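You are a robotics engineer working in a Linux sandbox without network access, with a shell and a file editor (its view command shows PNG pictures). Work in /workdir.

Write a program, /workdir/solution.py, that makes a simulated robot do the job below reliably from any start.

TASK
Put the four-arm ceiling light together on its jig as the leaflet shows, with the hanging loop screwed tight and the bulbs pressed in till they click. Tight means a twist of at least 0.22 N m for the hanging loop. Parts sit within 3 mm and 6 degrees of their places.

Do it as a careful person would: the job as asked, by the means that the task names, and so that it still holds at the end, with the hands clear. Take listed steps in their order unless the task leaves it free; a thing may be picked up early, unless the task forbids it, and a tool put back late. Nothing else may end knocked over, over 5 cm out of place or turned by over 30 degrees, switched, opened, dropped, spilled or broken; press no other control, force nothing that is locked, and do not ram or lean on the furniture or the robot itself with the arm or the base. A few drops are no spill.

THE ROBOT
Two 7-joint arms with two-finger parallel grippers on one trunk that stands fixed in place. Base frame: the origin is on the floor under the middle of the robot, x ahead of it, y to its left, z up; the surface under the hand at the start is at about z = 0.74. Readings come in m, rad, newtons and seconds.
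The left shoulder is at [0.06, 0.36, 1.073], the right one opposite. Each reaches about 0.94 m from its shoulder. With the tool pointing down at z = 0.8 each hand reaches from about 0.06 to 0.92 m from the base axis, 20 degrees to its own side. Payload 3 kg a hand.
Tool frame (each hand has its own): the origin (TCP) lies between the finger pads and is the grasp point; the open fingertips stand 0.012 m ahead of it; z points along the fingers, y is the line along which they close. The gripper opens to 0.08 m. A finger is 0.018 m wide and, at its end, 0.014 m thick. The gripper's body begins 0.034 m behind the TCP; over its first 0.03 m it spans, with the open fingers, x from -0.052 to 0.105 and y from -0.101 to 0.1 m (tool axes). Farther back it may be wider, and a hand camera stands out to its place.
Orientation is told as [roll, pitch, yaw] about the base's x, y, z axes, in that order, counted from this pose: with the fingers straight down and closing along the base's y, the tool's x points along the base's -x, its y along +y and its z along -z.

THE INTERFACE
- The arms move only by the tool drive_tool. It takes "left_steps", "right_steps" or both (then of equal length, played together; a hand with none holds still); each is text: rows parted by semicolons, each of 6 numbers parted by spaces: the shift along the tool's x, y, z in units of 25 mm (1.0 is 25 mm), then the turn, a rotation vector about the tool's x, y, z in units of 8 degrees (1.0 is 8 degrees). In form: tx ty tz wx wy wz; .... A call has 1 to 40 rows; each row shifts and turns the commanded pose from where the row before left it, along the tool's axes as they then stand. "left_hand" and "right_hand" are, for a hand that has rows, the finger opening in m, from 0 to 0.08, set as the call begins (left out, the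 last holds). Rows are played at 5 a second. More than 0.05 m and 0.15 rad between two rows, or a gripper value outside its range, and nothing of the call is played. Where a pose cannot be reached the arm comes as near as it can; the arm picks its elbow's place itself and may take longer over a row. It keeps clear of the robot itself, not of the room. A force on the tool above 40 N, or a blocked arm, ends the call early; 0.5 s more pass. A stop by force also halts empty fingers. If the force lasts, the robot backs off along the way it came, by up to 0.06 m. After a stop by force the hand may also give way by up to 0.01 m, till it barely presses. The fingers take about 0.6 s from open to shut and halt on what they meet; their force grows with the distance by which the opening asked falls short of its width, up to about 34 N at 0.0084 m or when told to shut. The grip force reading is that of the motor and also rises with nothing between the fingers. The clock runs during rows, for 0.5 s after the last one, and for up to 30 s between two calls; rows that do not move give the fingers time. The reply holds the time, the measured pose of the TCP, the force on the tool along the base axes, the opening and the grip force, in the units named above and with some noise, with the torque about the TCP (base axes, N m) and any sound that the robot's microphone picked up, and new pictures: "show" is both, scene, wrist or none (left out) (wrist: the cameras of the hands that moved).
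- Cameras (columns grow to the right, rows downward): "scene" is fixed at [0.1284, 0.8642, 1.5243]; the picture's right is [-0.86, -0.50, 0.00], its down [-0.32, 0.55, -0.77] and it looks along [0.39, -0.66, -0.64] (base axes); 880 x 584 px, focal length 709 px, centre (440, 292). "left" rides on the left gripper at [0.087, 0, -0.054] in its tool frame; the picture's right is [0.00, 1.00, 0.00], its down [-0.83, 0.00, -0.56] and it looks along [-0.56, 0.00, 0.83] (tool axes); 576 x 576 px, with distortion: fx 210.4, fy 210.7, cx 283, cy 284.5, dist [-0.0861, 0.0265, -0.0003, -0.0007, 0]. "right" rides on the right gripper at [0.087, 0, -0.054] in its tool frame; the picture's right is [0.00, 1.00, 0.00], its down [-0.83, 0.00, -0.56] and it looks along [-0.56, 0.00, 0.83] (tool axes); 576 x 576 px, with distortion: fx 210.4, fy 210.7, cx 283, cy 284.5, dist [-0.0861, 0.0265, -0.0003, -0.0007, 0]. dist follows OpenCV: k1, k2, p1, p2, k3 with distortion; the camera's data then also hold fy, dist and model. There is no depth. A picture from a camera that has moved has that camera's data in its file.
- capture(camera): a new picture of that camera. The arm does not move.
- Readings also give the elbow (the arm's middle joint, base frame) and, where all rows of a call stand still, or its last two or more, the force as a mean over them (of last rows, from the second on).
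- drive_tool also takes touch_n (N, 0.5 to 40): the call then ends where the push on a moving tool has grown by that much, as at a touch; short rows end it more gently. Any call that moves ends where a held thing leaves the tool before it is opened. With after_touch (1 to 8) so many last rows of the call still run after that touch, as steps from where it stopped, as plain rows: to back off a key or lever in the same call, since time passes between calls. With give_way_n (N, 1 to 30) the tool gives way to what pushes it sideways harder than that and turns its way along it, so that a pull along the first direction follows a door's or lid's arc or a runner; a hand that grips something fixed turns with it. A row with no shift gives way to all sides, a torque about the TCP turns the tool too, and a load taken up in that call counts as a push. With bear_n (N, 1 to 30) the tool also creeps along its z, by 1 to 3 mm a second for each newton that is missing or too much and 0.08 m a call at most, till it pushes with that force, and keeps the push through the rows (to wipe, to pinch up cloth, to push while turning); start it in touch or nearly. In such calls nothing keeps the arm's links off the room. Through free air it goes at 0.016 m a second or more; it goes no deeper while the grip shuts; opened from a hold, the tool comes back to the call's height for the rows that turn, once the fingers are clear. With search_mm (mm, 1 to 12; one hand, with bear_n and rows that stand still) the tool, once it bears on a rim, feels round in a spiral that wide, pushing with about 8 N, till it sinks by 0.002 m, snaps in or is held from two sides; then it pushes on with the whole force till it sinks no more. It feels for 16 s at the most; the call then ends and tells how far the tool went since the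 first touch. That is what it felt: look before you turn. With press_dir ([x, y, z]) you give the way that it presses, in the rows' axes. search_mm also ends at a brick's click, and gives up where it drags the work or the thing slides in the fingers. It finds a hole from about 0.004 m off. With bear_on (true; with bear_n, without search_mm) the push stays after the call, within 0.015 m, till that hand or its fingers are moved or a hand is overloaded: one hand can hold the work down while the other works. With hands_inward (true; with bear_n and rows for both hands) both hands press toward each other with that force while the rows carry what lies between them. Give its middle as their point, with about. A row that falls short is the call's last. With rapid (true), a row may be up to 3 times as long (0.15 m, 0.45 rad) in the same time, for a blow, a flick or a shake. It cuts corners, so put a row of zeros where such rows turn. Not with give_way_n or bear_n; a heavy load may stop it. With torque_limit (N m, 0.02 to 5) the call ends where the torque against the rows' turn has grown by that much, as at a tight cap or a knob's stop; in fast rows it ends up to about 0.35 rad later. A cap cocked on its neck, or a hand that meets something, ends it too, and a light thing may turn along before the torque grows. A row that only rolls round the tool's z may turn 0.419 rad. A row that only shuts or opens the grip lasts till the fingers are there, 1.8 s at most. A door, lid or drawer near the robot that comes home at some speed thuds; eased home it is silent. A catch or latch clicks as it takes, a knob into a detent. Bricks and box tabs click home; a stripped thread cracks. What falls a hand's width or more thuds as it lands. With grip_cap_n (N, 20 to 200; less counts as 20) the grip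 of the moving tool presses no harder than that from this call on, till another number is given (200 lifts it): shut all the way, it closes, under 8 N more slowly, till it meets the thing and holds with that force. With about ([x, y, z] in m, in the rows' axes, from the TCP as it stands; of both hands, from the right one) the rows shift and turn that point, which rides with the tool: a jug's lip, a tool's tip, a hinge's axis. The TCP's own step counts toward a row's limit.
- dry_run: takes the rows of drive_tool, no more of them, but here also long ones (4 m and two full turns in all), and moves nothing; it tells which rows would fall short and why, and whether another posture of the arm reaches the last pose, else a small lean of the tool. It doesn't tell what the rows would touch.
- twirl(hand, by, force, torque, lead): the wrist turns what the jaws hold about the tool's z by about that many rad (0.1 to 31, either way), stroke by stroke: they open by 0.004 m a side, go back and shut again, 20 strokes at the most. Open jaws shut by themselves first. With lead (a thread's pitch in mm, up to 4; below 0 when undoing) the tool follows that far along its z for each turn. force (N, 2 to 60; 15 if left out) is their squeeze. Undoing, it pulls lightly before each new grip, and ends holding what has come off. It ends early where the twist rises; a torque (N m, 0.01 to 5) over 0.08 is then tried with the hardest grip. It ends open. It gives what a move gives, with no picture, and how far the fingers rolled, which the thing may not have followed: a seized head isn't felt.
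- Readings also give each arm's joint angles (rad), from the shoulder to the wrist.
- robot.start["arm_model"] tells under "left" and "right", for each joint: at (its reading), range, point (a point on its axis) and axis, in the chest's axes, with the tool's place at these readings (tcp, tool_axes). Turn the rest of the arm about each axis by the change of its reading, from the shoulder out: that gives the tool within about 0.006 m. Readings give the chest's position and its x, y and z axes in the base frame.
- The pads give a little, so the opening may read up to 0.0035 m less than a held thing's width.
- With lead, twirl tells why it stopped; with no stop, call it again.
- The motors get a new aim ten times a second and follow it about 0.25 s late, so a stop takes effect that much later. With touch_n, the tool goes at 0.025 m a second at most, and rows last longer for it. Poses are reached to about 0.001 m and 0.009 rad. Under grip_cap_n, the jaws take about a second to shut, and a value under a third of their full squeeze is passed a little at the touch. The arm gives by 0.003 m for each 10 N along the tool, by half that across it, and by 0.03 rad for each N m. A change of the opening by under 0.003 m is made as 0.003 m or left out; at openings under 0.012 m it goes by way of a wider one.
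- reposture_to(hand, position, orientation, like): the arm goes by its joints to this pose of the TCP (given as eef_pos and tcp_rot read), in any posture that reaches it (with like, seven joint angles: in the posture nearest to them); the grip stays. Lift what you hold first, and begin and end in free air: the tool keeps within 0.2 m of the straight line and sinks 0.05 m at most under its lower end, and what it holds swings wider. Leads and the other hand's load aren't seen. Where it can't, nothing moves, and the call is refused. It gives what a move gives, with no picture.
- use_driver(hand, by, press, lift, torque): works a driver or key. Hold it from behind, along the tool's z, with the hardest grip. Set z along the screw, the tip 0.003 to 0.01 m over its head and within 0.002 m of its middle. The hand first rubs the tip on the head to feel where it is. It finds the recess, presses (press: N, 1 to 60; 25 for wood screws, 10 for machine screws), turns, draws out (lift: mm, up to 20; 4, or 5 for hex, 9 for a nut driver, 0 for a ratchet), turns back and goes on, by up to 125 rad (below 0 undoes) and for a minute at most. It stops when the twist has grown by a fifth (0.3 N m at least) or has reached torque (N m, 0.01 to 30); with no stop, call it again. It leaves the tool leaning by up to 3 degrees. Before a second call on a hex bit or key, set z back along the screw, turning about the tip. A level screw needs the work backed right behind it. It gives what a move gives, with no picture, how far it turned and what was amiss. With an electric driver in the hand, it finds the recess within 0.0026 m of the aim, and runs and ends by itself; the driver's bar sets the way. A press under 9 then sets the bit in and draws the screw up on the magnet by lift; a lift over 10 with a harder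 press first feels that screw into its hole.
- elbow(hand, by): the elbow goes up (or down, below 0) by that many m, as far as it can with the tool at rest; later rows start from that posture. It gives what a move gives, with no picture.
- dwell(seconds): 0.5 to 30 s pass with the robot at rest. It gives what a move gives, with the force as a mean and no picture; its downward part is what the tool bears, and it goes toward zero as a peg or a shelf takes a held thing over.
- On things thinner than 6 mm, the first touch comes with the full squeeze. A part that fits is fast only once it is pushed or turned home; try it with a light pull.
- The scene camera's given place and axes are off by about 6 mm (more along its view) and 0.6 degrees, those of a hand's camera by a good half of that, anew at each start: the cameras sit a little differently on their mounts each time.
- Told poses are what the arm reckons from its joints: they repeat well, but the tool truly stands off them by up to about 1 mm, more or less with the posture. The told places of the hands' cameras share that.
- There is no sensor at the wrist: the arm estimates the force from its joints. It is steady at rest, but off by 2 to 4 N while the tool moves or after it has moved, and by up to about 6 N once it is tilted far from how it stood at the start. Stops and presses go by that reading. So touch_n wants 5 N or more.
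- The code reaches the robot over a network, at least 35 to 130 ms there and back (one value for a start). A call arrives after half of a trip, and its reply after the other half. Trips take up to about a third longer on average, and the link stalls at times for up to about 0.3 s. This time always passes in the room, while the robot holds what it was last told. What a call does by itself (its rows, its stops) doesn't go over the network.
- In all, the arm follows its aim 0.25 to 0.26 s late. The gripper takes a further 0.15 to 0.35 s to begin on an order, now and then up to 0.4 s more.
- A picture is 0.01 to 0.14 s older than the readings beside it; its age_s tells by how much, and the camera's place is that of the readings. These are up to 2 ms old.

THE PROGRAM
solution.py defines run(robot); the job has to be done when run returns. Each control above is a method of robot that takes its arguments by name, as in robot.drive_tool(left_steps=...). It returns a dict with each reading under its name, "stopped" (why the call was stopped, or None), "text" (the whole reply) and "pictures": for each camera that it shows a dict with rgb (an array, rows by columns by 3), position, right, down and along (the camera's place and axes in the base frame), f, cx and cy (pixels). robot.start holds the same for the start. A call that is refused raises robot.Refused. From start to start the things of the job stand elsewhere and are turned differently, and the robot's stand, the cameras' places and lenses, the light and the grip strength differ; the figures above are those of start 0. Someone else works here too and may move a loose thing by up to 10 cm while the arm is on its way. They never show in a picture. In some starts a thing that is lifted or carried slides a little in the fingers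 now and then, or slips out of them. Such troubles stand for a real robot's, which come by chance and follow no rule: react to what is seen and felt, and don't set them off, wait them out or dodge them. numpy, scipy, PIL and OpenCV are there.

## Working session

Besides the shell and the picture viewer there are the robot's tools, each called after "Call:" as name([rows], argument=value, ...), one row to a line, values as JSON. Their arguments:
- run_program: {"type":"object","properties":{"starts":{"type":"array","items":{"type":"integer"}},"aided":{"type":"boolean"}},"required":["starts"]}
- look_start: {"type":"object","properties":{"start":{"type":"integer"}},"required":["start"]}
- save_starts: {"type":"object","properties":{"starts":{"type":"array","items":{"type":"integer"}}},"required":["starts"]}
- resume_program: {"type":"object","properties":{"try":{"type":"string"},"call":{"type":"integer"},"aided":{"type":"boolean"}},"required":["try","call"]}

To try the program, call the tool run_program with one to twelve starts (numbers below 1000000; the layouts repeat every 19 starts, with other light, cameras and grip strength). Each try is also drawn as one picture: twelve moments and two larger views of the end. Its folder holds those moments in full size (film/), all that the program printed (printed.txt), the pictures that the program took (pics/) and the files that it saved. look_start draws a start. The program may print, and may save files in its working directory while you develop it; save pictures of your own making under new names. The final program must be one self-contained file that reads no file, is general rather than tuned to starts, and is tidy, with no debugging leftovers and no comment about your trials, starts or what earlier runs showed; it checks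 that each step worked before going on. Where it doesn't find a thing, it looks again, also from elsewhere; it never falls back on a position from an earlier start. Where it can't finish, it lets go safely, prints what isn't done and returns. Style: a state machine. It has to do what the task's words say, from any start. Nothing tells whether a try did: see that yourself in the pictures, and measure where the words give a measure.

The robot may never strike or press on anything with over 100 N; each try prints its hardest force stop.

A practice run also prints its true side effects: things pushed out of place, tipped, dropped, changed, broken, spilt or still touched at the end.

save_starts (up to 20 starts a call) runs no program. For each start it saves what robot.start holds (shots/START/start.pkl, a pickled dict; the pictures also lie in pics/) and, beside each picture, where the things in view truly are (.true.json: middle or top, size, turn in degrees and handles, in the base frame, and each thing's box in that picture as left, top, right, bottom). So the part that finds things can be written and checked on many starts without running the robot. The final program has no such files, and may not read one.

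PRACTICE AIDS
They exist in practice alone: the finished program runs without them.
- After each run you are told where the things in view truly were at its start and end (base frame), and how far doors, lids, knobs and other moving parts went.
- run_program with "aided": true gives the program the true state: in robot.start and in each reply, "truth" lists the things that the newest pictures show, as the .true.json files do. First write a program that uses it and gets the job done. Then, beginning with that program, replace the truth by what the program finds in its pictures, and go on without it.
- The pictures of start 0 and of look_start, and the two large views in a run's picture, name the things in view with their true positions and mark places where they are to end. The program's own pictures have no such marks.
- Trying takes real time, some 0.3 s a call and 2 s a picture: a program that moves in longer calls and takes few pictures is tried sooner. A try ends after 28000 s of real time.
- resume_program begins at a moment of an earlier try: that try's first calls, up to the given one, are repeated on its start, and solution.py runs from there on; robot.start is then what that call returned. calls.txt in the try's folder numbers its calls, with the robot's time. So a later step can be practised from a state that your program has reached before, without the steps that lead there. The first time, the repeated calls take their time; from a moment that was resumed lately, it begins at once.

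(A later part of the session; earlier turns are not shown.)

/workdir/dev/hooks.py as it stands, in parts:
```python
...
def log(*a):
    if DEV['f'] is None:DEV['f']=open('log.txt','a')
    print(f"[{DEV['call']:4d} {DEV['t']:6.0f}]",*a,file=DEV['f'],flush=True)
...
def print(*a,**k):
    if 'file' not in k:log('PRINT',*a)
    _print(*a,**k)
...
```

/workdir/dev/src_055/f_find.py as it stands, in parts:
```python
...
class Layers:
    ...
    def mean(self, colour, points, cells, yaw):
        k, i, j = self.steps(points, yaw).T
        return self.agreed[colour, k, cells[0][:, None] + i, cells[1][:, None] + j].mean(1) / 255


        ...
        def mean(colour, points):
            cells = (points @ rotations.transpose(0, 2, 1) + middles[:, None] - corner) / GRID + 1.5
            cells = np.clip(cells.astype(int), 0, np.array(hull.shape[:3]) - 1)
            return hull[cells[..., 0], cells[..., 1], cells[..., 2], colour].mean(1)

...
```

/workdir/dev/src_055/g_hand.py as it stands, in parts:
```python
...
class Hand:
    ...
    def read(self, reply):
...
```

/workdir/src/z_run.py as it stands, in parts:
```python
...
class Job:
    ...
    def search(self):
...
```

```bash
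cd /workdir; python dev/sum.py 056 | cut -c1-200
```

```text
== 056_start172 25 moves 6 aside 4 snaps [ 719   2370] END real 1992 cpu 192 mem 303
   > right TUBE [633 -75 760] cost 2.5 along 34 pitch 35 yaw -60 -> ASIDE [ 780 -200 740]
     44 appro support DISH [693 -75 747] None ERR [-1. -0.6 0. ] tilt 0.0/0
   > right DISH [608 12 747] cost 2.4 along 17 pitch 0 yaw -210 -> ASIDE [480 280 740]
     63 searc SEARCH
     69 searc found DISH [539 65 747] 0.47 ERR [-0.9 -0.9 0. ] tilt 0.0/0
   > right ARM [629 133 777] cost 1.0 along 66 pitch 20 yaw -255 -> SEAT [780 -51 775 ]
     157 carry CARRY
     157 carry ROUTE FAILED right [595 166 839]
     157 carry ROUTE FAILED right [595 166 839]
     165 set_d support ARM [631 136 777] 0.29 ERR [-8.8 14 0.5] tilt 0.0/0 dyaw -1.7
     165 searc SEARCH
     171 searc found ARM [639 121 777] 0.6 ERR [-0.8 -0.9 0.5] tilt 0.0/0 dyaw -0.3
   > right DISH [479 281 747] cost 0.4 along 17 pitch 0 yaw 15 -> SEAT [617 -51 804 ]
     363 inser hold True sup 0.36 moved [-1.4 0.5 -0.3] [-0.2 -0.1 -0. ] ERR [ 0.5 -0.7 -0.1] tilt 0.4/0
     365 inser hold True sup 0.36 moved [-0.7 -0.2 0.2] [ 0. -0. -0.] ERR [-0.5 -0.5 -0.5] tilt 0.2/0
   > right TUBE [ 820 -461 760] cost 0.7 along 34 pitch 0 yaw -105 -> SEAT [618 111 808 ]
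     471 inser injected off TUBE [4.7 3.6 0. ]
   > right BULB [ 565 -421 751] cost 0.4 along 29 pitch 45 yaw -241 -> SEAT [617 -51 839]
     504 inser hold True sup 0.39 moved [-0.7 0.6 -0.6] [ 0. -0.3 -0. ] ERR [-1. -0.1 0.3] tilt 0.5/1
     506 inser hold True sup 0.40 moved [-0.1 -0.3 0.2] [ 0.4 -0.3 -0. ] ERR [-0.7 0.4 -0.5] tilt 0.7/2
   > right BULB [ 663 -180 752] cost 1.4 along 29 pitch 35 yaw -3 -> SEAT [780 -51 839]
     528 inser injected off BULB [-3.1 8.7 0. ]
     535 inser hold True sup 0.35 moved [-0.6 -0.6 -0.2] [ 0.4 -0.7 0. ] ERR [-0.4 -1. -1.8] tilt 0.8/19
     538 inser hold True sup 0.41 moved [-1.8 0. -0.3] [-0.1 -2.2 0. ] ERR [-0.6 -1.7 0.3] tilt 2.4/18
     556 relea seat sup 0.39 moved [0.6 0.9 0.1] [0. 0. 0.2] [781 -50 839]
   > left BULB [ 657 -219 752] cost 1.7 along 29 pitch 35 yaw -201 -> SEAT [780 110 839]
     662 inspe askew 1.8000000000000005 [(array([782, -49]), array([-1.5, -1.5, -0. ]))] | 45:-1.3,-1.6,-1.3 135:-0.9,-1.1,-0.3 -135:0.2,0.9,0.3 
     662 true_ askew 1.8000000000000005 [(array([782, -49]), array([-1.5, -1.5, -0. ]))] | 45:-1.3,-1.6,-1.3 135:-0.9,-1.1,-0.3 -135:0.2,0.9,0.3 
     675 true_ creep by 2.7 aim-tool [ 0.3 -1. ] F [0.6 1.8 1.2]
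     687 inspe askew 1.8000000000000005 [(array([781, 109]), array([-1.2, 1.2, 0. ]))] | 45:-1.4,-2.0,-1.8 135:-1.1,-1.5,-0.4 -135:-0.0,0.9,0.7 -
     687 true_ askew 1.8000000000000005 [(array([781, 109]), array([-1.2, 1.2, 0. ]))] | 45:-1.4,-2.0,-1.8 135:-1.1,-1.5,-0.4 -135:-0.0,0.9,0.7 -
     700 true_ creep by 1.8 aim-tool [-0. 0.2] F [ 0.7 -3.7 -0.3]
     712 inspe askew 1.8000000000000005 [] | 45:0.6,0.4,0.6 135:-0.9,-1.0,-0.1 -135:0.0,1.0,0.2 -45:-1.2,-0.2,-0.4
     719 finis askew 3.0 [] | 45:0.6,0.4,0.6 135:-0.9,-1.0,-0.1 -135:0.0,1.0,0.2 -45:-1.2,-0.2,-0.4
== 056_start173 23 moves 5 aside 4 snaps [ 620   1972] END real 1792 cpu 191 mem 303
   > right TUBE [ 670 -304 760] cost 0.6 along 34 pitch 20 yaw -60 -> SEAT [619 211 808 ]
     348 appro support TUBE [ 754 -340 760] None ERR [-0.2 -1.3 0.5] tilt 0.0/0
   > right BULB [741 -99 752] cost 0.5 along 29 pitch 45 yaw -102 -> SEAT [781 48 839]
     454 inser injected off BULB [ 5.4 -0.8 0. ]
   > right BULB [563 116 751] cost 3.2 along 28 skew 25 pitch 35 yaw -183 -> ASIDE [474 174 753]
     482 set_d support BULB [459 199 752] 0.4 ERR [ 1.9 -2.9 0.2] tilt 95/94
   > left BULB [459 199 752] cost 0.9 along 29 pitch 45 yaw -224 -> SEAT [619 211 839]
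     499 inser injected off BULB [-7.5 3.5 0. ]
   > left BULB [ 643 -137 752] cost 0.6 along 29 pitch 45 yaw -153 -> SEAT [781 210 839]
     574 inspe askew 1.8000000000000005 [(array([782, 209]), array([-1., 1., 0.])), (array([783, 49]), array([-1.1, -1.1, -0. ]))] | 45:-2.0,-0.7
     574 true_ askew 1.8000000000000005 [(array([782, 209]), array([-1., 1., 0.])), (array([783, 49]), array([-1.1, -1.1, -0. ]))] | 45:-2.0,-0.7
     581 true_ creep by 1.3 aim-tool [0. 0.1] F [ 0.4 -1.3 -0.6]
     594 inspe askew 1.8000000000000005 [(array([782, 209]), array([-1., 1., 0.]))] | 45:-2.0,-0.9,-1.0 135:-0.6,-0.7,-0.6 -135:0.9,-0.0,0.3 -45:
     594 true_ askew 1.8000000000000005 [(array([782, 209]), array([-1., 1., 0.]))] | 45:-2.0,-0.9,-1.0 135:-0.6,-0.7,-0.6 -135:0.9,-0.0,0.3 -45:
     601 true_ creep by 1.9 aim-tool [-1.2 0.1] F [ 1.7 -1.7 -0.8]
     613 inspe askew 1.8000000000000005 [] | 45:0.5,1.6,1.2 135:-0.4,-0.5,-0.5 -135:0.9,-0.3,0.6 -45:0.1,0.3,0.1
     620 finis askew 3.0 [] | 45:0.5,1.6,1.2 135:-0.4,-0.5,-0.5 -135:0.9,-0.3,0.6 -45:0.1,0.3,0.1
== 056_start174 24 moves 6 aside 4 snaps [ 592   1832] END real 1714 cpu 155 mem 303
   > right DISH [ 621 -238 747] cost 1.6 along 17 pitch 0 yaw -240 -> ASIDE [380 220 740]
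     91 searc SEARCH
     97 searc found DISH [ 694 -279 747] 0.71 ERR [-0.2 -0.7 0. ] tilt 0.0/0
   > right BULB [ 805 -434 752] cost 2.6 along 29 pitch 35 yaw -153 -> SEAT [ 732 -201 839]
     468 appro support BULB [ 728 -406 752] None ERR [-78 27 0.5] tilt 95/94
   > right BULB [ 663 -344 752] cost 3.5 along 29 pitch 35 yaw -23 -> SEAT [569 -38 839]
     490 appro support BULB [ 728 -406 752] None ERR [ 64 -62 0.5] tilt 95/94
   > left BULB [ 399 -379 752] cost 0.8 along 29 pitch 45 yaw 59 -> SEAT [732 -38 839]
     563 inspe askew 1.8000000000000005 [(array([570, -37]), array([-1.1, -1.1, 0. ]))] | 45:-1.4,-1.0,-1.0 135:-2.0,-1.5,-1.0 -135:-1.6,-1.0,-0.
     563 true_ askew 1.8000000000000005 [(array([570, -37]), array([-1.1, -1.1, 0. ]))] | 45:-1.4,-1.0,-1.0 135:-2.0,-1.5,-1.0 -135:-1.6,-1.0,-0.
     572 true_ creep by 1.0 aim-tool [-1.5 -0.9] F [4.2 1.2 2.9]
     585 inspe askew 1.8000000000000005 [] | 45:-1.1,-0.5,-0.1 135:-1.5,-1.2,-0.0 -135:-1.7,-0.7,-0.5 -45:-0.4,-0.0,-0.2
     592 finis askew 3.0 [] | 45:-1.1,-0.5,-0.1 135:-1.5,-1.2,-0.0 -135:-1.7,-0.7,-0.5 -45:-0.4,-0.0,-0.2
== 056_start175 28 moves 4 aside 4 snaps [ 735   2430] END real 2080 cpu 213 mem 300
   > left LOOP [616 216 747] cost 9.6 DRAG z [0.0, 0.0, -1.0] by [-30 52]
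     67 searc SEARCH
     73 searc found LOOP [577 264 747] 0.64
   > left ARM [596 394 777] cost 0.6 along 66 pitch -20 yaw -150 -> SEAT [568 48 775 ]
     133 grasp ! ['stopped in row 4 (left hand): the held thing left the tool
     135 searc SEARCH
     141 searc found ARM [594 393 777] 0.73 ERR [-0.4 -0.5 0.5] tilt 0.0/0 dyaw -0.2
   > right BULB [484 -79 751] cost 1.0 along 29 pitch 35 yaw 83 -> SEAT [568 48 839]
     456 inser hold True sup 0.37 moved [-1. 0.7 -0.4] [-0.2 0.3 -0. ] ERR [-0.9 -0.9 0.4] tilt 0.6/4
     458 inser hold True sup 0.41 moved [-0.2 0.3 0.3] [-0.1 0.2 -0. ] ERR [-1.1 -0.7 0.5] tilt 0.2/3
   > right BULB [ 427 -138 752 ] cost 1.5 along 29 pitch 35 yaw -7 -> SEAT [730 48 839]
     470 appro support BULB [ 477 -212 752] None ERR [0.5 0.8 0.7] tilt 94/94
     481 inser injected off BULB [2.5 6.9 0. ]
     500 relea support BULB [729 47 868] 0.12 ERR [ 59 52 115] tilt 0.0/90
     500 relea The bulb is not seen on its seat.
     500 searc SEARCH
     507 searc found BULB [669 -5. 751] 0.7 ERR [-1.4 -0.8 -0.5] tilt 86/90
   > right BULB [669 -5. 751] cost 7.3 DRAG z [-0.57, 0.0, -0.82] by [-42 -42]
     515 searc SEARCH
     521 searc found BULB [667 1.6 751] 0.72 ERR [-0.7 -0.2 -0.7] tilt 88/90
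   > right BULB [667 1.6 751] cost 7.9 DRAG z [0.57, 0.0, -0.82] by [-42 -42]
     528 searc SEARCH
     535 searc found BULB [663 3.3 751 ] 0.68 ERR [-1.1 -0.4 -0.7] tilt 103/104
   > left BULB [663 3.3 751 ] cost 9.0 DRAG z [0.57, 0.0, -0.82] by [-42 -42]
     548 searc SEARCH
     554 searc found BULB [678 6.9 751] 0.73 ERR [-0.6 0.1 -0.7] tilt 88/90
   > left BULB [477 -66 752] cost 0.8 along 29 pitch 45 yaw -120 -> SEAT [730 211 839]
     611 inser injected off BULB [-8.2 4.4 0. ]
     615 inser ! [': [0.0006, 0.0011, 0.0]']
   > right BULB [679 -99 752] cost 0.9 along 29 pitch 45 yaw -120 -> SEAT [730 48 839]
     684 inspe askew 1.8000000000000005 [(array([732, 210]), array([-1.3, 1.3, 0. ])), (array([729, 47 ]), array([1.5, 1.5, 0. ]))] | 45:-1.8,-1.
     684 true_ askew 1.8000000000000005 [(array([732, 210]), array([-1.3, 1.3, 0. ])), (array([729, 47 ]), array([1.5, 1.5, 0. ]))] | 45:-1.8,-1.
     692 true_ creep by 2.0 aim-tool [0.1 0.9] F [-3.6 2.2 4. ]
     704 inspe askew 1.8000000000000005 [(array([732, 210 ]), array([-1.2, 1.2, 0. ])), (array([569, 211]), array([-1.2, -1.2, 0. ]))] | 45:-1.7,
     704 true_ askew 1.8000000000000005 [(array([732, 210 ]), array([-1.2, 1.2, 0. ])), (array([569, 211]), array([-1.2, -1.2, 0. ]))] | 45:-1.7,
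     716 true_ creep by 1.7 aim-tool [-0.6 0.5] F [ 2.6 -0.3 0. ]
     728 inspe askew 1.8000000000000005 [] | 45:-0.3,-0.3,-0.3 135:-1.7,-1.4,-1.7 -135:0.9,-0.1,0.5 -45:-0.3,-0.3,0.2
     735 finis askew 3.0 [] | 45:-0.3,-0.3,-0.3 135:-1.7,-1.4,-1.7 -135:0.9,-0.1,0.5 -45:-0.3,-0.3,0.2
== 056_start176 23 moves 5 aside 4 snaps [ 700   2196] END real 1890 cpu 194 mem 300
   > right DISH [ 860 -435 747] cost 1.7 along 17 pitch 20 yaw -120 -> SEAT [731 -36 804 ]
     332 appro support BULB [ 787 -423 752] None ERR [0.9 0.5 0.5] tilt 93/94
   > right TUBE [528 60 760] cost 0.4 along 34 pitch 0 yaw -30 -> SEAT [731 -36 808 ]
     360 inser injected off TUBE [8.6 0.6 0. ]
   > left BULB [380 -78 752] cost 0.8 along 29 pitch 45 yaw 88 -> SEAT [731 -36 839]
     587 inspe askew 1.8000000000000005 [(array([568, -37]), array([-1. , -1.1, 0. ]))] | 45:-1.1,-0.6,-0.3 135:-2.5,-0.7,-0.5 -135:-0.9,-0.6,-0.
     587 true_ askew 1.8000000000000005 [(array([568, -37]), array([-1. , -1.1, 0. ]))] | 45:-1.1,-0.6,-0.3 135:-2.5,-0.7,-0.5 -135:-0.9,-0.6,-0.
     596 true_ creep by 0.8 aim-tool [-0.2 -0.2] F [0.9 1.6 0.4]
     609 inspe askew 1.8000000000000005 [(array([568, -37]), array([-0.8, -0.8, 0. ]))] | 45:-0.9,-0.9,-0.3 135:-2.1,-0.3,-0.4 -135:-0.8,-0.4,-0.
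     609 true_ askew 1.8000000000000005 [(array([568, -37]), array([-0.8, -0.8, 0. ]))] | 45:-0.9,-0.9,-0.3 135:-2.1,-0.3,-0.4 -135:-0.8,-0.4,-0.
     617 true_ creep by 0.5 aim-tool [-0.2 -0. ] F [2.4 0.5 0.6]
     630 inspe askew 1.8000000000000005 [(array([569, -37]), array([-1.8, -1.8, 0. ]))] | 45:-0.7,-0.6,-1.4 135:-3.5,-1.5,-1.5 -135:-1.1,-0.7,-0.
     630 true_ askew 1.8000000000000005 [(array([569, -37]), array([-1.8, -1.8, 0. ]))] | 45:-0.7,-0.6,-1.4 135:-3.5,-1.5,-1.5 -135:-1.1,-0.7,-0.
     638 true_ creep by 1.8 aim-tool [-0.4 0.4] F [ 4.1 0.6 -0.6]
     651 inspe askew 1.8000000000000005 [(array([568, -38]), array([-0.5, -0.5, 0. ]))] | 45:-1.0,-0.9,-0.8 135:-2.0,-0.1,0.5 -135:-1.0,-0.2,0.2 
     651 true_ askew 1.8000000000000005 [(array([568, -38]), array([-0.5, -0.5, 0. ]))] | 45:-1.0,-0.9,-0.8 135:-2.0,-0.1,0.5 -135:-1.0,-0.2,0.2 
     658 true_ creep by 0.6 aim-tool [-0.1 -0.8] F [1. 1.2 0.4]
     671 inspe askew 1.8000000000000005 [(array([568, -37]), array([-1., -1., 0.]))] | 45:-1.0,-0.6,-0.2 135:-2.4,-0.4,-0.4 -135:-0.9,-0.4,-0.1 -
     671 true_ askew 1.8000000000000005 [(array([568, -37]), array([-1., -1., 0.]))] | 45:-1.0,-0.6,-0.2 135:-2.4,-0.4,-0.4 -135:-0.9,-0.4,-0.1 -
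     679 true_ creep by 0.6 aim-tool [ 0.2 -0.7] F [ 2.7 -0.2 0.9]
     692 inspe askew 1.8000000000000005 [(array([569, -37]), array([-1.1, -1.1, 0. ]))] | 45:-0.6,-0.8,-1.3 135:-2.5,-0.7,-1.0 -135:-1.2,-0.9,-0.
     700 finis askew 3.0 [] | 45:-0.6,-0.8,-1.3 135:-2.5,-0.7,-1.0 -135:-1.2,-0.9,-0.5 -45:-0.9,0.2,-0.0
== 056_start177 25 moves 3 aside 4 snaps [ 655   2044] END real 1878 cpu 171 mem 297
   > left LOOP [611 266 747] cost 10 DRAG z [0.0, 0.0, -1.0] by [-30 52]
     67 searc SEARCH
     73 searc found LOOP [572 320 747] 0.49
   > left COLUMN [747 561 782] cost 0.4 along 79 pitch 0 yaw -45 -> SEAT [649 180 799 ]
     149 appro support COLUMN [747 561 782] 0.1 ERR [48 37 -0.5] tilt 0.0/0
     149 searc SEARCH
     155 searc found COLUMN [698 523 782] 0.64 ERR [-0.5 -0.7 -0.5] tilt 0.0/0
   > right DISH [ 924 -224 747] cost 1.5 along 17 pitch 35 yaw -180 -> SEAT [568 261 804 ]
     306 inser hold False sup 0.20 moved [-1.3 0.7 -1.5] [-0. 5.3 -0. ] ERR [0.2 0.3 0.1] tilt 0.1/1
     306 carry CARRY
     314 searc SEARCH
   > right TUBE [ 706 -292 760] cost 0.5 along 34 pitch 0 yaw -75 -> SEAT [568 98 808 ]
     440 inser hold True sup 0.34 moved [10 0.6 -4.5] [-0.2 6.3 0. ] ERR [7.7 1.5 4. ] tilt 6.3/0
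     443 inser hold True sup 0.40 moved [-0.4 -0.2 0.1] [ 0.2 -1.7 0. ] ERR [8.6 1.7 3.1] tilt 1.6/6
     447 inser ! [': [-0.0001, -0.0004, -0.0001]']
     450 inser hold True sup 0.36 moved [-0.8 -0.1 -0.1] [ 0.1 -2. 0. ] ERR [7.9 2. 3.4] tilt 2.2/5
     452 inser hold True sup 0.41 moved [ 0.1 -0.1 0.1] [ 0.1 -0.4 0. ] ERR [8.1 2.2 2.9] tilt 0.9/3
     456 inser ! [': [0.0004, -0.0096, 0.0005]']
     459 inser hold True sup 0.39 moved [-1.5 0.3 0.1] [ 0. -2.2 -0. ] ERR [8.5 2.2 3.2] tilt 2.3/4
     462 inser hold True sup 0.39 moved [ 0.4 -0. 0. ] [0. 0.1 0. ] ERR [7.9 2.3 3.8] tilt 0.3/2
     466 inser ! [': [-0.0089, -0.003, 0.0004]']
     468 carry CARRY
     476 searc SEARCH
   > right BULB [386 106 752] cost 0.7 along 29 pitch 45 yaw 29 -> SEAT [568 98 839]
     509 inser hold True sup 0.36 moved [ 1.6 0.6 -4.9] [-0.2 -1. 0. ] ERR [ 3.1 -5. -0.9] tilt 0.8/2
     512 inser hold True sup 0.35 moved [-0. 0.6 -0.3] [-0.3 0.9 0. ] ERR [ 2.2 -5.2 -0.4] tilt 0.6/2
   > right BULB [615 -27 752] cost 0.4 along 29 pitch 45 yaw -71 -> SEAT [730 98 839]
     533 inser hold True sup 0.34 moved [ 3.7 0.3 -1.1] [-0.1 2.8 0. ] ERR [-1.5 -3. -4. ] tilt 2.8/2
   > left BULB [ 478 -119 752] cost 1.0 along 29 pitch 45 yaw -150 -> SEAT [731 261 839]
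     627 inspe askew 1.8000000000000005 [(array([570, 263]), array([-1.8, -1.8, 0. ]))] | 45:-0.8,-1.6,-1.3 135:-2.7,-2.4,-2.5 -135:-0.8,-0.8,-0.
     627 true_ askew 1.8000000000000005 [(array([570, 263]), array([-1.8, -1.8, 0. ]))] | 45:-0.8,-1.6,-1.3 135:-2.7,-2.4,-2.5 -135:-0.8,-0.8,-0.
     636 true_ creep by 2.4 aim-tool [-0.1 -0.3] F [3.4 0.2 1.3]
     648 inspe askew 1.8000000000000005 [] | 45:-0.7,-1.4,-1.2 135:-0.2,-0.0,-0.4 -135:-0.9,-1.0,-0.6 -45:0.5,0.6,-0.2
     655 finis askew 3.0 [] | 45:-0.7,-1.4,-1.2 135:-0.2,-0.0,-0.4 -135:-0.9,-1.0,-0.6 -45:0.5,0.6,-0.2
== 056_start178 25 moves 6 aside 4 snaps [ 637   1920] END real 1786 cpu 152 mem 304
   > left COLUMN [701 430 782] cost 0.4 along 79 pitch 0 yaw 0 -> SEAT [649 -19 799 ]
     144 appro support COLUMN [701 430 782] 0.06 ERR [-67 -52 -0.5] tilt 0.0/0
     144 searc SEARCH
     150 searc found COLUMN [769 482 782] 0.77 ERR [-0. -0.6 -0.5] tilt 0.0/0
   > right BULB [ 378 -275 752] cost 0.8 along 29 pitch 45 yaw -137 -> SEAT [ 568 -101 839]
     414 inser injected off BULB [4.2 5.7 0. ]
   > left BULB [ 439 -180 752] cost 0.6 along 29 pitch 45 yaw -121 -> SEAT [568 61 839]
     500 inser injected off BULB [-1. 5. 0.]
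   > left BULB [ 600 -279 752] cost 0.7 along 29 pitch 45 yaw -180 -> SEAT [731 61 839]
     562 inser injected off BULB [ 7. -4.8 0. ]
     609 inspe askew 1.8000000000000005 [(array([733, 59]), array([-1.2, 1.2, 0. ])), (array([570, 62]), array([-1.5, -1.5, 0. ]))] | 45:-1.3,-1.
     609 true_ askew 1.8000000000000005 [(array([733, 59]), array([-1.2, 1.2, 0. ])), (array([570, 62]), array([-1.5, -1.5, 0. ]))] | 45:-1.3,-1.
     617 true_ creep by 2.0 aim-tool [-0.1 0.3] F [1.7 1.5 1.8]
     630 inspe askew 1.8000000000000005 [] | 45:-1.1,-1.3,-1.8 135:-0.1,0.7,0.3 -135:-1.1,-1.7,-1.1 -45:-0.4,-0.8,-1.2
     637 finis askew 3.0 [] | 45:-1.1,-1.3,-1.8 135:-0.1,0.7,0.3 -135:-1.1,-1.7,-1.1 -45:-0.4,-0.8,-1.2
== 056_start179 25 moves 7 aside 4 snaps [ 666   2136] END real 1846 cpu 145 mem 303
   > right TUBE [479 160 760] cost 0.4 along 34 pitch 0 yaw -150 -> SEAT [669 112 808 ]
     414 inser injected off TUBE [4.5 4.5 0. ]
     418 inser ! [': [0.0001, 0.0011, 0.0]']
   > left BULB [ 491 -232 752] cost 1.2 along 29 pitch 35 yaw -146 -> SEAT [669 112 839]
     489 inser injected off BULB [0.6 8.3 0. ]
   > right BULB [ 812 -186 753] cost 1.8 along 29 pitch 0 yaw -49 -> ASIDE [ 665 -174 753]
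     516 appro support BULB [ 816 -267 753] None ERR [-0.1 0.1 1.3] tilt 95/94
   > right BULB [ 658 -319 752] cost 0.4 along 29 pitch 45 yaw -121 -> SEAT [832 -50 839]
     578 inser ! [': [0.0014, 0.0016, -0.0008]']
   > left BULB [ 598 -217 752] cost 0.8 along 29 pitch 45 yaw -194 -> SEAT [832 112 839]
     633 inspe askew 1.8000000000000005 [(array([834, -48]), array([-2.3, -2.3, -0. ]))] | 45:0.3,0.4,0.4 135:0.1,0.2,-0.0 -135:-0.3,-0.3,-0.8 -4
     633 true_ askew 1.8000000000000005 [(array([834, -48]), array([-2.3, -2.3, -0. ]))] | 45:0.3,0.4,0.4 135:0.1,0.2,-0.0 -135:-0.3,-0.3,-0.8 -4
     647 true_ creep by 3.0 aim-tool [-0.6 0. ] F [2. 5.5 0.8]
     659 inspe askew 1.8000000000000005 [] | 45:0.3,0.3,0.2 135:-0.1,0.1,0.2 -135:-0.9,-0.9,-0.9 -45:-0.3,-0.5,-1.4
     666 finis askew 3.0 [] | 45:0.3,0.3,0.2 135:-0.1,0.1,0.2 -135:-0.9,-0.9,-0.9 -45:-0.3,-0.5,-1.4
== 056_start180 26 moves 6 aside 4 snaps [ 615   1875] END real 1671 cpu 141 mem 298
   > left ARM [849 312 777] cost 1.3 along 66 pitch -20 yaw -30 -> SEAT [ 568 -101 775 ]
     96 grasp ! ['stopped in row 4 (left hand): the held thing left the tool
     98 searc SEARCH
     105 searc found ARM [850 313 777] 0.72 ERR [-0.1 0.2 0.5] tilt 0.0/0 dyaw 0.5
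   > left ARM [850 313 777] cost 1.1 along 66 pitch -20 yaw -30 -> SEAT [ 731 -101 775 ]
     170 carry ! ['stopped in row 14 (left hand): the held thing left the tool
     178 searc found ARM [744 254 777] 0.7 ERR [ 0.8 -0.7 0.5] tilt 0.0/0 dyaw -0.4
   > right BULB [ 378 -458 752] cost 0.5 along 29 pitch 45 yaw -116 -> SEAT [ 731 -101 839]
     500 inser injected off BULB [ 2.8 -5.7 0. ]
   > left BULB [ 561 -258 752] cost 0.6 along 29 pitch 45 yaw -180 -> SEAT [568 61 839]
     544 inser injected off BULB [ 1.6 -5.1 0. ]
   > left BULB [ 502 -298 752] cost 0.6 along 29 pitch 45 yaw -178 -> SEAT [731 61 839]
     608 inspe askew 1.8000000000000005 [] | 45:-1.4,-1.0,-1.4 135:-0.8,-0.9,-0.5 -135:-0.0,-0.2,0.4 -45:0.0,0.5,0.2
     615 finis askew 3.0 [] | 45:-1.4,-1.0,-1.4 135:-0.8,-0.9,-0.5 -135:-0.0,-0.2,0.4 -45:0.0,0.5,0.2
== 056_start181 24 moves 5 aside 4 snaps [ 588   1869] END real 1657 cpu 135 mem 300
   > right DISH [597 -35 747] cost 1.8 along 17 pitch 0 yaw 30 -> ASIDE [420 180 740]
     72 appro support ARM [598 60 777] None ERR [-1.5 0.6 0.5] tilt 0.0/0 dyaw 0.5
   > left DISH [ 517 -162 747] cost 0.6 along 17 pitch 0 yaw 30 -> SEAT [ 618 -150 804 ]
     316 inser hold True sup 0.37 moved [-0.4 -0.2 0.3] [ 0.1 -0.3 -0. ] ERR [-0.7 -0.5 0. ] tilt 0.2/0
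   > right BULB [ 493 -265 752] cost 0.8 along 29 pitch 45 yaw -128 -> SEAT [ 618 -150 839]
     454 inser injected off BULB [8.3 5.4 0. ]
   > left BULB [461 -39 752] cost 1.0 along 29 pitch 45 yaw -209 -> SEAT [617 12 839]
     502 appro ! ['left hand out of reach, approached as far as the arm can: row 7 (row 7: joint 6 at its end (1 is at the sh
     502 appro ROUTE FAILED left [461 -39 826] out of reach
     506 choos CHOOSE
   > left BULB [461 -39 752] cost 3.8 along 29 pitch 45 yaw -209 -> SEAT [780 13 839]
     581 inspe askew 1.8000000000000005 [] | 45:-0.9,-1.2,-0.6 135:-0.8,-1.0,-0.6 -135:-0.7,-0.8,-0.9 -45:-0.4,-1.4,-0.6
     588 finis askew 3.0 [] | 45:-0.9,-1.2,-0.6 135:-0.8,-1.0,-0.6 -135:-0.7,-0.8,-0.9 -45:-0.4,-1.4,-0.6
== 056_start182 27 moves 8 aside 4 snaps [ 672   2060] END real 1849 cpu 212 mem 296
     41 surve tumbled LOOP 16 (array([677, 41, 751]), np.float64(0.52), '') cpu 14
   > right DISH [ 642 -102 747] cost 4.6 along 0 aside -26 pitch -12 yaw 75 -> ASIDE [ 720 -280 740]
     74 grasp ! ['stopped in row 3 (right hand): the held thing left the tool
     76 searc SEARCH
     82 searc found DISH [ 631 -107 747] 0.65 ERR [-0.1 0.7 0. ] tilt 0.0/0
   > left COLUMN [657 228 782] cost 0.4 along 79 pitch 0 yaw -150 -> SEAT [650 -19 799 ]
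     192 searc SEARCH
     198 searc found COLUMN [712 296 782] 0.68 ERR [ 0.8 0.2 -0.5] tilt 0.0/0
   > left COLUMN [712 296 782] cost 0.4 along 79 pitch 0 yaw -135 -> SEAT [650 -19 799 ]
     214 relea seat sup 0.39 moved [ 0.1 -0. -0.1] [0. 0. 0.1] [650 -19 798]
   > left BULB [ 535 -258 751] cost 0.6 along 29 pitch 45 yaw -182 -> SEAT [732 62 839]
     605 inspe askew 1.8000000000000005 [(array([733, 61]), array([-1.1, 1.1, 0. ])), (array([571, 63]), array([-1.8, -1.8, 0. ])), (array([569, 
     605 true_ askew 1.8000000000000005 [(array([733, 61]), array([-1.1, 1.1, 0. ])), (array([571, 63]), array([-1.8, -1.8, 0. ])), (array([569, 
     614 true_ creep by 2.5 aim-tool [-0.5 -0.6] F [ 1.2 -0.1 2.3]
     626 inspe askew 1.8000000000000005 [(array([733, 61 ]), array([-1., 1., 0.])), (array([569, -99]), array([ 1., -1., 0.]))] | 45:-1.7,-1.1,-1
     626 true_ askew 1.8000000000000005 [(array([733, 61 ]), array([-1., 1., 0.])), (array([569, -99]), array([ 1., -1., 0.]))] | 45:-1.7,-1.1,-1
     634 true_ creep by 1.1 aim-tool [-0.6 -0.1] F [ 0.1 -2.8 1.4]
     646 inspe askew 1.8000000000000005 [(array([569, -99]), array([ 1., -1., 0.]))] | 45:0.0,0.5,-0.0 135:-0.7,-0.3,0.1 -135:-2.0,-1.6,-0.9 -45:
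     646 true_ askew 1.8000000000000005 [(array([569, -99]), array([ 1., -1., 0.]))] | 45:0.0,0.5,-0.0 135:-0.7,-0.3,0.1 -135:-2.0,-1.6,-0.9 -45:
     653 true_ creep by 1.5 aim-tool [-0. -0.5] F [-2.9 -0. 2.8]
     665 inspe askew 1.8000000000000005 [] | 45:0.3,0.7,-0.1 135:-0.6,-0.2,0.0 -135:-0.3,-0.3,0.5 -45:0.3,0.7,0.2
     672 finis askew 3.0 [] | 45:0.3,0.7,-0.1 135:-0.6,-0.2,0.0 -135:-0.3,-0.3,0.5 -45:0.3,0.7,0.2
== 056_start183 22 moves 3 aside 2 snaps [ 581   1783] END real 1580 cpu 141 mem 296
   > left ARM [713 277 777] cost 0.9 along 66 pitch -20 yaw 75 -> SEAT [ 731 -101 775 ]
     152 grasp ! ['stopped in row 4 (left hand): the held thing left the tool
     154 searc SEARCH
     161 searc found ARM [713 276 777] 0.78 ERR [0.7 0.1 0.5] tilt 0.0/0 dyaw -0.4
   > right BULB [ 533 -448 752] cost 1.4 along 29 pitch 35 yaw 69 -> SEAT [ 568 -101 839]
     426 appro support BULB [ 502 -364 752] None ERR [-0.5 0.5 0.7] tilt 93/94
     437 inser injected off BULB [ 0.9 -7.7 0. ]
   > right BULB [ 513 -247 752] cost 0.5 along 29 pitch 45 yaw -133 -> SEAT [ 731 -101 839]
     459 inser injected off BULB [7.5 6. 0. ]
     478 relea support BULB [ 729 -100 868] 0.21 ERR [-47 -2.9 115] tilt 0.0/89
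     478 relea The bulb is not seen on its seat.
     478 searc SEARCH
     484 searc found BULB [777 -98 751] 0.79 ERR [-1. 0. -0.2] tilt 89/89
   > right BULB [ 842 -332 752] cost 2.8 along 29 pitch 45 yaw -102 -> SEAT [731 61 839]
     531 surve SURVEY
     581 finis askew 3.0 [] | 45:-0.7,-0.5,0.0 135:-1.6,-1.0 -135:-0.5,-0.3,-0.6 -45:-2.5,-2.3,-2.4
     581 finis Not done: 1 x bulb not fitted.
```

```bash
cd /workdir; cat > dev/z3.py <<'E'
import glob,re,math,numpy as np
rows=[]
for f in sorted(glob.glob('runs/05[1236]_start*/log.txt')):
    L=open(f).read().split('\n');M={}
    for l in open(f.replace('log.txt','moves.txt')):
        m=re.match(r'\[ *(\d+) .*?drive (\w) .*?-> \[(.*?)\] \[(.*?)\] F \[(.*?)\]',l)
        if m:M[int(m[1])]=(m[2],np.array(m[3].split(),float),np.array(m[4].split(),float),np.array(m[5].split(),float))
    def table(l):return {int(a):np.array(b.split(','),float) for a,b in re.findall(r'(-?\d+):([-\d.,]+)',l.split('|')[1])}
    before=None;pend=None;g=None
    for l in L:
        if 'NOTE askew' in l:
            t=table(l)
            if pend:
                c,by=pend;pend=None;side,p,r,F=M[c]
                hub=np.array(re.search(r'JIG \[ *([-\d.]+) +([-\d.]+)',open(f).read()).groups(),float)
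                a=math.degrees(math.atan2(p[1]-hub[1],p[0]-hub[0]));k=min(t,key=lambda k:abs((k-a+180)%360-180));k0=min(before,key=lambda k:abs((k-a+180)%360-180))
                want=-(before[k0].min()+before[k0].max())/2;got=(t[k]-before[k0]).mean()
                ang=abs((r[2]+90-k+90)%180-90)
                rows.append((ang,want,got,by,f.split('/')[1],k,side,np.round(M[g][3]-M[g-1][3],1)))
            before=t
        if 'grip w' in l:g=int(l[1:5])
        m=re.search(r'creep by (\S+)',l)
        if m:pend=(int(l[1:5]),float(m[1]))
for r in sorted(rows,key=lambda r:r[0]):print('%3.0f want %4.1f got %4.1f over %4.1f creep %4.1f'%(r[0],r[1],r[2],(r[2]-r[1])*np.sign(r[1]),r[3]),*r[4:])
E
python dev/z3.py
```

```text
 30 want  1.8 got  1.4 over -0.3 creep  1.7 056_start175 45 l [-0.1  1.5 -0.5]
 30 want -1.1 got -1.2 over  0.0 creep  0.9 051_start131 -45 l [ 0.4 -0.4  0.6]
 30 want  1.1 got  1.6 over  0.5 creep  1.5 052_start151 45 l [-0.8 -2.3 -0.3]
 30 want  2.5 got  2.1 over -0.4 creep  2.0 052_start151 -135 l [ 0.7 -0.7  0.1]
 30 want  1.7 got  2.3 over  0.6 creep  1.8 056_start172 45 l [ 0.1 -0.4  0.3]
 45 want  2.5 got  2.2 over -0.3 creep  2.5 056_start182 135 l [ 0.  -0.3  0.1]
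 45 want  1.6 got  1.9 over  0.3 creep  1.3 052_start151 135 l [ 0.4 -0.4  0.3]
 45 want  1.1 got  1.3 over  0.2 creep  1.2 051_start131 -135 r [1.4 0.6 0.1]
 45 want  1.1 got  1.5 over  0.4 creep  1.2 052_start141 -135 l [-0.2  0.2  0. ]
 45 want  1.8 got  2.5 over  0.8 creep  1.9 052_start143 135 l [-0.1  0.4  0.1]
 45 want  1.7 got  1.4 over -0.3 creep  1.5 052_start145 -135 l [ 0.4 -0.1 -0.7]
 45 want  1.2 got  0.8 over -0.5 creep  1.0 052_start140 135 r [ 0.6  0.4 -0.3]
 45 want  1.1 got  2.2 over  1.1 creep  1.1 052_start150 135 r [-0.4  1.5  0.1]
 45 want -2.8 got -2.0 over -0.8 creep  2.5 053_start154 -45 l [-0.3  0.4  0. ]
 45 want  2.3 got  2.5 over  0.2 creep  2.0 053_start158 135 l [-0.2  0.9 -0.1]
 45 want  1.5 got  0.6 over -0.9 creep  1.0 056_start174 135 l [ 0.4 -1.   0.6]
 45 want -1.6 got -1.5 over -0.1 creep  1.3 056_start173 -45 l [-0.2  0.  -0.2]
 45 want  1.4 got  1.5 over  0.0 creep  1.5 056_start182 -135 l [0.5 0.6 0.1]
 45 want  3.0 got  1.9 over -1.1 creep  2.2 051_start131 135 r [-0.2 -1.5  0.6]
 45 want -2.2 got -2.3 over  0.2 creep  2.7 056_start172 -45 r [0.1 0.6 0. ]
 45 want -3.2 got -4.0 over  0.8 creep  3.0 056_start179 -45 r [ 0.6 -0.2 -0.4]
 45 want  1.9 got  2.0 over  0.1 creep  2.2 053_start156 45 l [-0.2 -0.7  0. ]
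 45 want  1.8 got  1.6 over -0.2 creep  1.6 053_start155 135 l [-0.1  0.   0.1]
 45 want  1.5 got  1.5 over  0.1 creep  1.6 051_start131 45 l [-0.3 -0.6  0.1]
 60 want  2.0 got  2.2 over  0.2 creep  2.2 053_start159 -45 l [-1.1  0.  -0.6]
 60 want  1.6 got  1.6 over  0.0 creep  1.4 052_start141 45 l [ 0.1 -0.3  0.1]
 60 want -0.8 got -0.8 over  0.1 creep  0.3 052_start144 45 l [ 0.  -0.1  0.1]
 60 want  0.6 got  0.6 over -0.0 creep  0.4 052_start144 -135 l [ 0.  -0.2  0.2]
 60 want  0.3 got -0.7 over -1.0 creep -0.2 052_start144 -135 l [-0.1 -1.5 -0.5]
 60 want -1.5 got -1.9 over  0.4 creep  1.4 052_start151 -45 l [0.2 1.  0.1]
 60 want  2.5 got  3.1 over  0.6 creep  2.3 053_start159 135 l [-0.1  0.   0.1]
 60 want  1.4 got  1.6 over  0.2 creep  1.1 056_start182 45 l [ 0.6 -0.1  0.1]
 60 want  1.2 got  2.1 over  0.9 creep  1.3 051_start131 -45 r [-0.1 -0.3 -0.2]
 60 want  2.1 got  2.3 over  0.2 creep  2.4 052_start147 135 l [0.1 0.1 0.1]
 60 want  2.1 got  2.2 over  0.0 creep  2.0 056_start175 -45 r [-0.1 -0.1  0.1]
 60 want  1.2 got  1.7 over  0.5 creep  1.1 052_start144 45 l [ 0.8 -1.  -0.4]
 60 want  1.8 got  2.1 over  0.4 creep  2.0 053_start158 45 l [-0.2 -0.7 -0.2]
 60 want  1.4 got  2.0 over  0.6 creep  1.4 052_start145 45 l [ 0.1 -0.3  0. ]
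 60 want  1.4 got  2.4 over  0.9 creep  1.9 056_start173 45 l [ 0.4 -0.5 -0.8]
 60 want  2.3 got  1.6 over -0.7 creep  1.4 052_start144 -135 l [ 0.1 -0.2  0.2]
 60 want  1.1 got  1.4 over  0.3 creep  1.3 052_start148 -135 l [0.  0.1 0. ]
 60 want  2.4 got  2.3 over -0.1 creep  2.2 052_start149 135 l [0.  0.7 0. ]
 75 want  0.8 got -0.5 over -1.3 creep  0.6 056_start176 135 l [-1.5 -0.6 -0.3]
 75 want  2.0 got  2.8 over  0.7 creep  1.8 052_start142 -135 l [-0.7  1.2  0.2]
 75 want  1.4 got -0.3 over -1.7 creep  0.6 056_start176 135 l [-0.3  0.3  0.9]
 75 want  2.1 got  2.4 over  0.2 creep  2.0 056_start178 135 l [-0.1  0.  -0.1]
 75 want  2.5 got  1.6 over -0.9 creep  1.8 056_start176 135 l [-1.6  0.1 -1.2]
 75 want  2.5 got  2.3 over -0.2 creep  2.4 056_start177 135 l [-0.2  0.   0. ]
 75 want  1.3 got  0.9 over -0.4 creep  1.2 052_start149 45 l [-0.1  0.1  0.1]
 75 want  1.5 got  0.3 over -1.2 creep  0.8 056_start176 135 l [-1.2  0.  -0.1]
 75 want  1.0 got  1.0 over -0.0 creep  1.0 052_start140 -45 r [0.1 0.3 0. ]
 75 want  1.2 got -1.2 over -2.4 creep  0.5 056_start176 135 l [-1.   0.5  0.3]
 75 want  1.2 got  0.7 over -0.5 creep  0.3 052_start141 135 l [-0.2  0.   0.2]
 90 want  1.8 got  1.6 over -0.3 creep  1.6 053_start157 45 l [0.  0.  0.1]
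 90 want  1.5 got  1.2 over -0.3 creep  1.3 052_start148 45 l [-0.4  0.2  0.1]
```

```bash
cd /workdir; cat dev/lg.sh; sh dev/lg.sh 056_start175 476 500 m | cut -c1-230; sh dev/lg.sh 056_start183 456 478 m | cut -c1-230
```

```text
# usage: lg.sh RUN FROM TO  (log)   |  lg.sh RUN FROM TO m (moves)
if [ -z "$4" ]; then awk -v a=$2 -v b=$3 '{c=substr($0,2,4)+0} c>=a&&c<=b' /workdir/runs/$1/log.txt | sed -e 's/  */ /g' | cut -c1-165
else awk -v a=$2 -v b=$3 '{c=substr($0,2,4)+0} c>=a&&c<=b' /workdir/runs/$1/moves.txt | sed -e 's/ q \[[^]]*\]//; s/  */ /g; s/; the commanded.*//; s/stopped in row/STOP/; s/the force on the tool changed by as much as was asked/touch/; s/drive //' | cut -c1-200; fi
[ 476 1527.5] r 22 {} -> [728.6 47.1 895.8] [ 0.1 -58.4 60.1] F [-2.9 2. 1.2] T [-0.09, -0.05, -0.45] w 22.7 
[ 477 1528.5] r 2 {'show': 'wrist'} -> [728.6 47. 895.8] [ 0.1 -58.4 60.1] F [-2.6 1.8 1.4] T [-0.09, -0.03, -0.41] w 22.7 
[ 478 1529.5] r 1 {} -> [728.7 44.4 895.6] [ -0.4 -57.1 60.6] F [-1.8 2. 3.1] T [-0.23, 0.0, -0.28] w 22.7 
[ 479 1531.5] r 7 {'touch_n': 7} -> [728.6 45. 886.3] [ -0.4 -57.1 60.5] F [-2.8 2.1 1. ] T [-0.1, -0.18, -0.49] w 22.7 
[ 480 1532.5] r 2 {'show': 'wrist'} -> [728.6 45. 886.3] [ -0.4 -57.1 60.5] F [-2.9 2.1 1.1] T [-0.1, -0.19, -0.5] w 22.7 
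[ 481 1534.2] r 5 {'touch_n': 7} -> [728. 43.7 882.4] [ 0.2 -58.4 60.2] F [-2.6 0.3 0.9] T [0.01, -0.12, -0.35] w 22.7 
[ 482 1535.2] r 2 {} -> [730.8 50.7 882.7] [ 0.2 -58.4 60.2] F [-2.1 1.3 0.7] T [-0.01, -0.18, -0.49] w 22.7 
[ 483 1536.6] r 9 {'touch_n': 7} -> [730.3 51.3 877.4] [ 0.2 -58.4 60.2] F [-1.2 0.5 1.9] T [-0.1, 0.0, -0.25] w 22.7 ["STOP 4 (right hand): touch
[ 484 1537.8] r 8 {'touch_n': 7} -> [730.5 51.5 877.4] [ 0.2 -58.4 60.2] F [-1.3 -0.4 2.9] T [-0.15, -0.01, -0.23] w 22.7 ["STOP 3 (right hand): touch
[ 485 1556.4] r 2 {'bear_n': 8, 'search_mm': 4, 'press_dir': [0.8516, -0.0016, 0.5242]} -> [727.9 56.9 864.8] [ -0.4 -58.5 60. ] F [-2.1 1.4 8.5] T [0.02, -0.08, -0.39] w 22.7 ['the right tool went si
[ 486 1557.5] r 3 {'touch_n': 10} -> [728.1 56.3 864.8] [ -0.1 -58.1 60.3] F [-4. 1.7 4. ] T [-0.05, -0.16, -0.55] w 22.7 
[ 487 1558.7] r 3 {} -> [728.6 56.8 864.3] [ -0.4 -58.4 60.6] F [-4.2 1.7 6.7] T [-0.04, -0.25, -0.44] w 22.7 
[ 488 1559.9] r 3 {} -> [728.4 57. 863.9] [ -0.5 -58.5 60.7] F [-3. 2.4 8.4] T [-0.01, -0.29, -0.44] w 22.7 
[ 489 1561.1] r 3 {} -> [728.4 57.5 863.4] [ -0.7 -58.6 60.9] F [-2.8 2.5 11.4] T [-0.03, -0.26, -0.44] w 22.7 
[ 490 1562.3] r 3 {} -> [728.8 57.9 862.9] [ -0.7 -58.7 60.9] F [-3.4 3.7 13.6] T [-0.05, -0.26, -0.44] w 22.7 
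[ 491 1563.4] r 3 {} -> [728.6 58.4 862.4] [ -0.9 -58.8 61.2] F [-2. 4. 16.8] T [-0.04, -0.27, -0.41] w 22.7 
[ 492 1564.6] r 3 {} -> [728.8 59. 861.9] [ -0.9 -58.9 61.2] F [-3.1 4.8 18.9] T [-0.03, -0.22, -0.43] w 22.7 
[ 493 1565.8] r 3 {} -> [729.3 59.7 861.1] [ -1. -58.9 61.3] F [-3. 4.9 22.4] T [0.05, -0.22, -0.43] w 22.7 
[ 494 1567.0] r 3 {} -> [729.5 60.4 860.5] [ -1.1 -59. 61.4] F [-1.7 5.9 24. ] T [0.02, -0.22, -0.42] w 22.7 
[ 495 1568.1] r 3 {} -> [729.4 60.8 860. ] [ -1.3 -59.1 61.6] F [-0.4 7.9 25.5] T [0.03, -0.23, -0.43] w 22.7 
[ 496 1569.3] r 3 {} -> [728.7 62.9 855.2] [ -1.5 -58.9 62. ] F [ 2. 11.7 23.3] T [-0.23, -0.2, -0.42] w 22.7 
[ 497 1570.7] r 4 {} -> [728.7 63.2 855.7] [ -1.7 -59. 62.4] F [-0.1 4.6 2.6] T [-0.03, -0.06, -0.31] w 22.7 
[ 498 1572.3] r 1 {'right_hand': 0.0377} -> [728.9 63.3 855.7] [ -1.7 -58.9 62.2] F [-2.7 1.4 1.8] T [-0.12, -0.08, -0.36] w 37.5 
[ 499 1573.7] r 4 {} -> [728.7 61.6 899.8] [ -1.6 -58.9 62.2] F [-1. 0.2 1.1] T [0.0, 0.08, -0.4] w 37.5 
[ 500 1574.7] r 2 {'show': 'wrist'} -> [728.8 61.7 899.8] [ -1.7 -58.9 62.2] F [-1.1 0.2 1.1] T [0.02, 0.08, -0.43] w 37.5 
[ 456 1378.8] r 2 {'show': 'wrist'} -> [ 730. -105. 896.4] [ -0.1 -48.5 75. ] F [-1.9 -2.9 -1. ] T [0.09, -0.25, -0.37] w 22.8 
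[ 457 1381.0] r 7 {'touch_n': 7} -> [ 730.3 -104.2 885.9] [ -0.1 -48.5 75. ] F [-1. -3.9 1.7] T [-0.01, -0.07, -0.21] w 22.8 
[ 458 1382.0] r 2 {'show': 'wrist'} -> [ 730.2 -104.2 886. ] [ -0.1 -48.5 75. ] F [-1. -3.8 1.6] T [-0.01, -0.07, -0.21] w 22.8 
[ 459 1383.7] r 5 {'touch_n': 7} -> [ 730.7 -103.1 881.6] [ -0.1 -48.5 75. ] F [-1.2 -3.7 0.2] T [0.12, -0.14, -0.34] w 22.8 
[ 460 1384.9] r 3 {} -> [737.9 -97.1 881.1] [ -0.1 -48.5 75.1] F [-1.4 -2.3 -0.4] T [0.02, -0.18, -0.33] w 22.8 
[ 461 1386.2] r 9 {'touch_n': 7} -> [738. -96.7 877. ] [ -0.1 -48.6 75.1] F [ 0.2 -1.5 1.3] T [-0.05, -0.1, -0.28] w 22.8 ["STOP 4 (right hand): touch
[ 462 1387.4] r 8 {'touch_n': 7} -> [738.3 -96.8 877. ] [ -0.1 -48.6 75. ] F [-0.7 -2.6 1.6] T [-0.08, -0.07, -0.26] w 22.8 ["STOP 3 (right hand): touch
[ 463 1393.5] r 2 {'bear_n': 8, 'search_mm': 4, 'press_dir': [0.75, 0.0013, 0.6615]} -> [740.8 -94.7 864.9] [ -0.4 -48.8 75.3] F [-1.1 -2.2 7. ] T [-0.11, -0.14, -0.35] w 22.8 ['the right tool went si
[ 464 1394.9] r 4 {'touch_n': 10} -> [741. -94.7 864.8] [ -0.4 -48.8 75.4] F [-1.5 -3. 5.4] T [-0.09, -0.13, -0.35] w 22.8 
[ 465 1396.1] r 3 {} -> [741.8 -94.1 864.5] [ 0.2 -48.7 74.9] F [-1.4 -2.5 9. ] T [-0.13, -0.05, -0.35] w 22.8 
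[ 466 1397.3] r 3 {} -> [741.9 -94.3 864.4] [ 0. -48.8 75. ] F [-1.4 -1.7 12.6] T [-0.08, -0.05, -0.36] w 22.8 
[ 467 1398.4] r 3 {} -> [742. -94.1 864.3] [ -0.1 -48.9 75.1] F [-1.1 -1.7 16.1] T [-0.06, -0.07, -0.38] w 22.8 
[ 468 1399.6] r 3 {} -> [742.1 -94. 864.2] [ -0.2 -48.9 75.2] F [-1.8 -2.1 18.2] T [-0.05, -0.06, -0.38] w 22.8 
[ 469 1400.8] r 3 {} -> [742.8 -92.3 858.5] [ 0. -48.8 75.1] F [-0.3 -0.8 18. ] T [0.03, -0.14, -0.35] w 22.8 
[ 470 1401.9] r 3 {} -> [742.9 -92.5 857.3] [ 0.1 -48.8 75. ] F [ 2.4 1.9 12.2] T [0.03, -0.06, -0.38] w 22.8 
[ 471 1403.1] r 3 {} -> [742.6 -92.7 856.9] [ 0.2 -48.9 74.9] F [ 1.5 1.6 15. ] T [0.02, -0.01, -0.39] w 22.8 
[ 472 1404.3] r 3 {} -> [742.6 -92.7 856.8] [ 0.2 -48.9 74.9] F [ 0.8 1.6 18.8] T [0.02, 0.05, -0.38] w 22.8 
[ 473 1405.4] r 3 {} -> [742.5 -92.7 856.5] [ 0.2 -48.9 74.9] F [-0.1 1.4 22.5] T [0.02, 0.1, -0.4] w 22.8 
[ 474 1406.6] r 3 {} -> [742.5 -92.6 856.2] [ 0.3 -49. 74.9] F [-1. 1.4 25.8] T [0.0, 0.16, -0.42] w 22.8 
[ 475 1408.0] r 4 {} -> [742.3 -92. 856.6] [ 0.4 -48.8 74.7] F [-1.7 -2.2 2.1] T [0.06, -0.15, -0.38] w 22.8 
[ 476 1409.1] r 1 {'right_hand': 0.0378} -> [742.1 -92.4 856.3] [ 0.4 -48.8 74.7] F [-1.7 -2.6 1.4] T [0.09, -0.13, -0.37] w 37.6 
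[ 477 1410.5] r 4 {} -> [742.2 -92.8 900.9] [ 0.5 -48.8 74.6] F [-0.9 -3. -0.4] T [0.11, 0.01, -0.41] w 37.6 
[ 478 1411.5] r 2 {'show': 'wrist'} -> [742.2 -92.6 901.2] [ 0.4 -48.8 74.7] F [-1. -2.6 -0.2] T [0.08, 0.01, -0.44] w 37.6 
```

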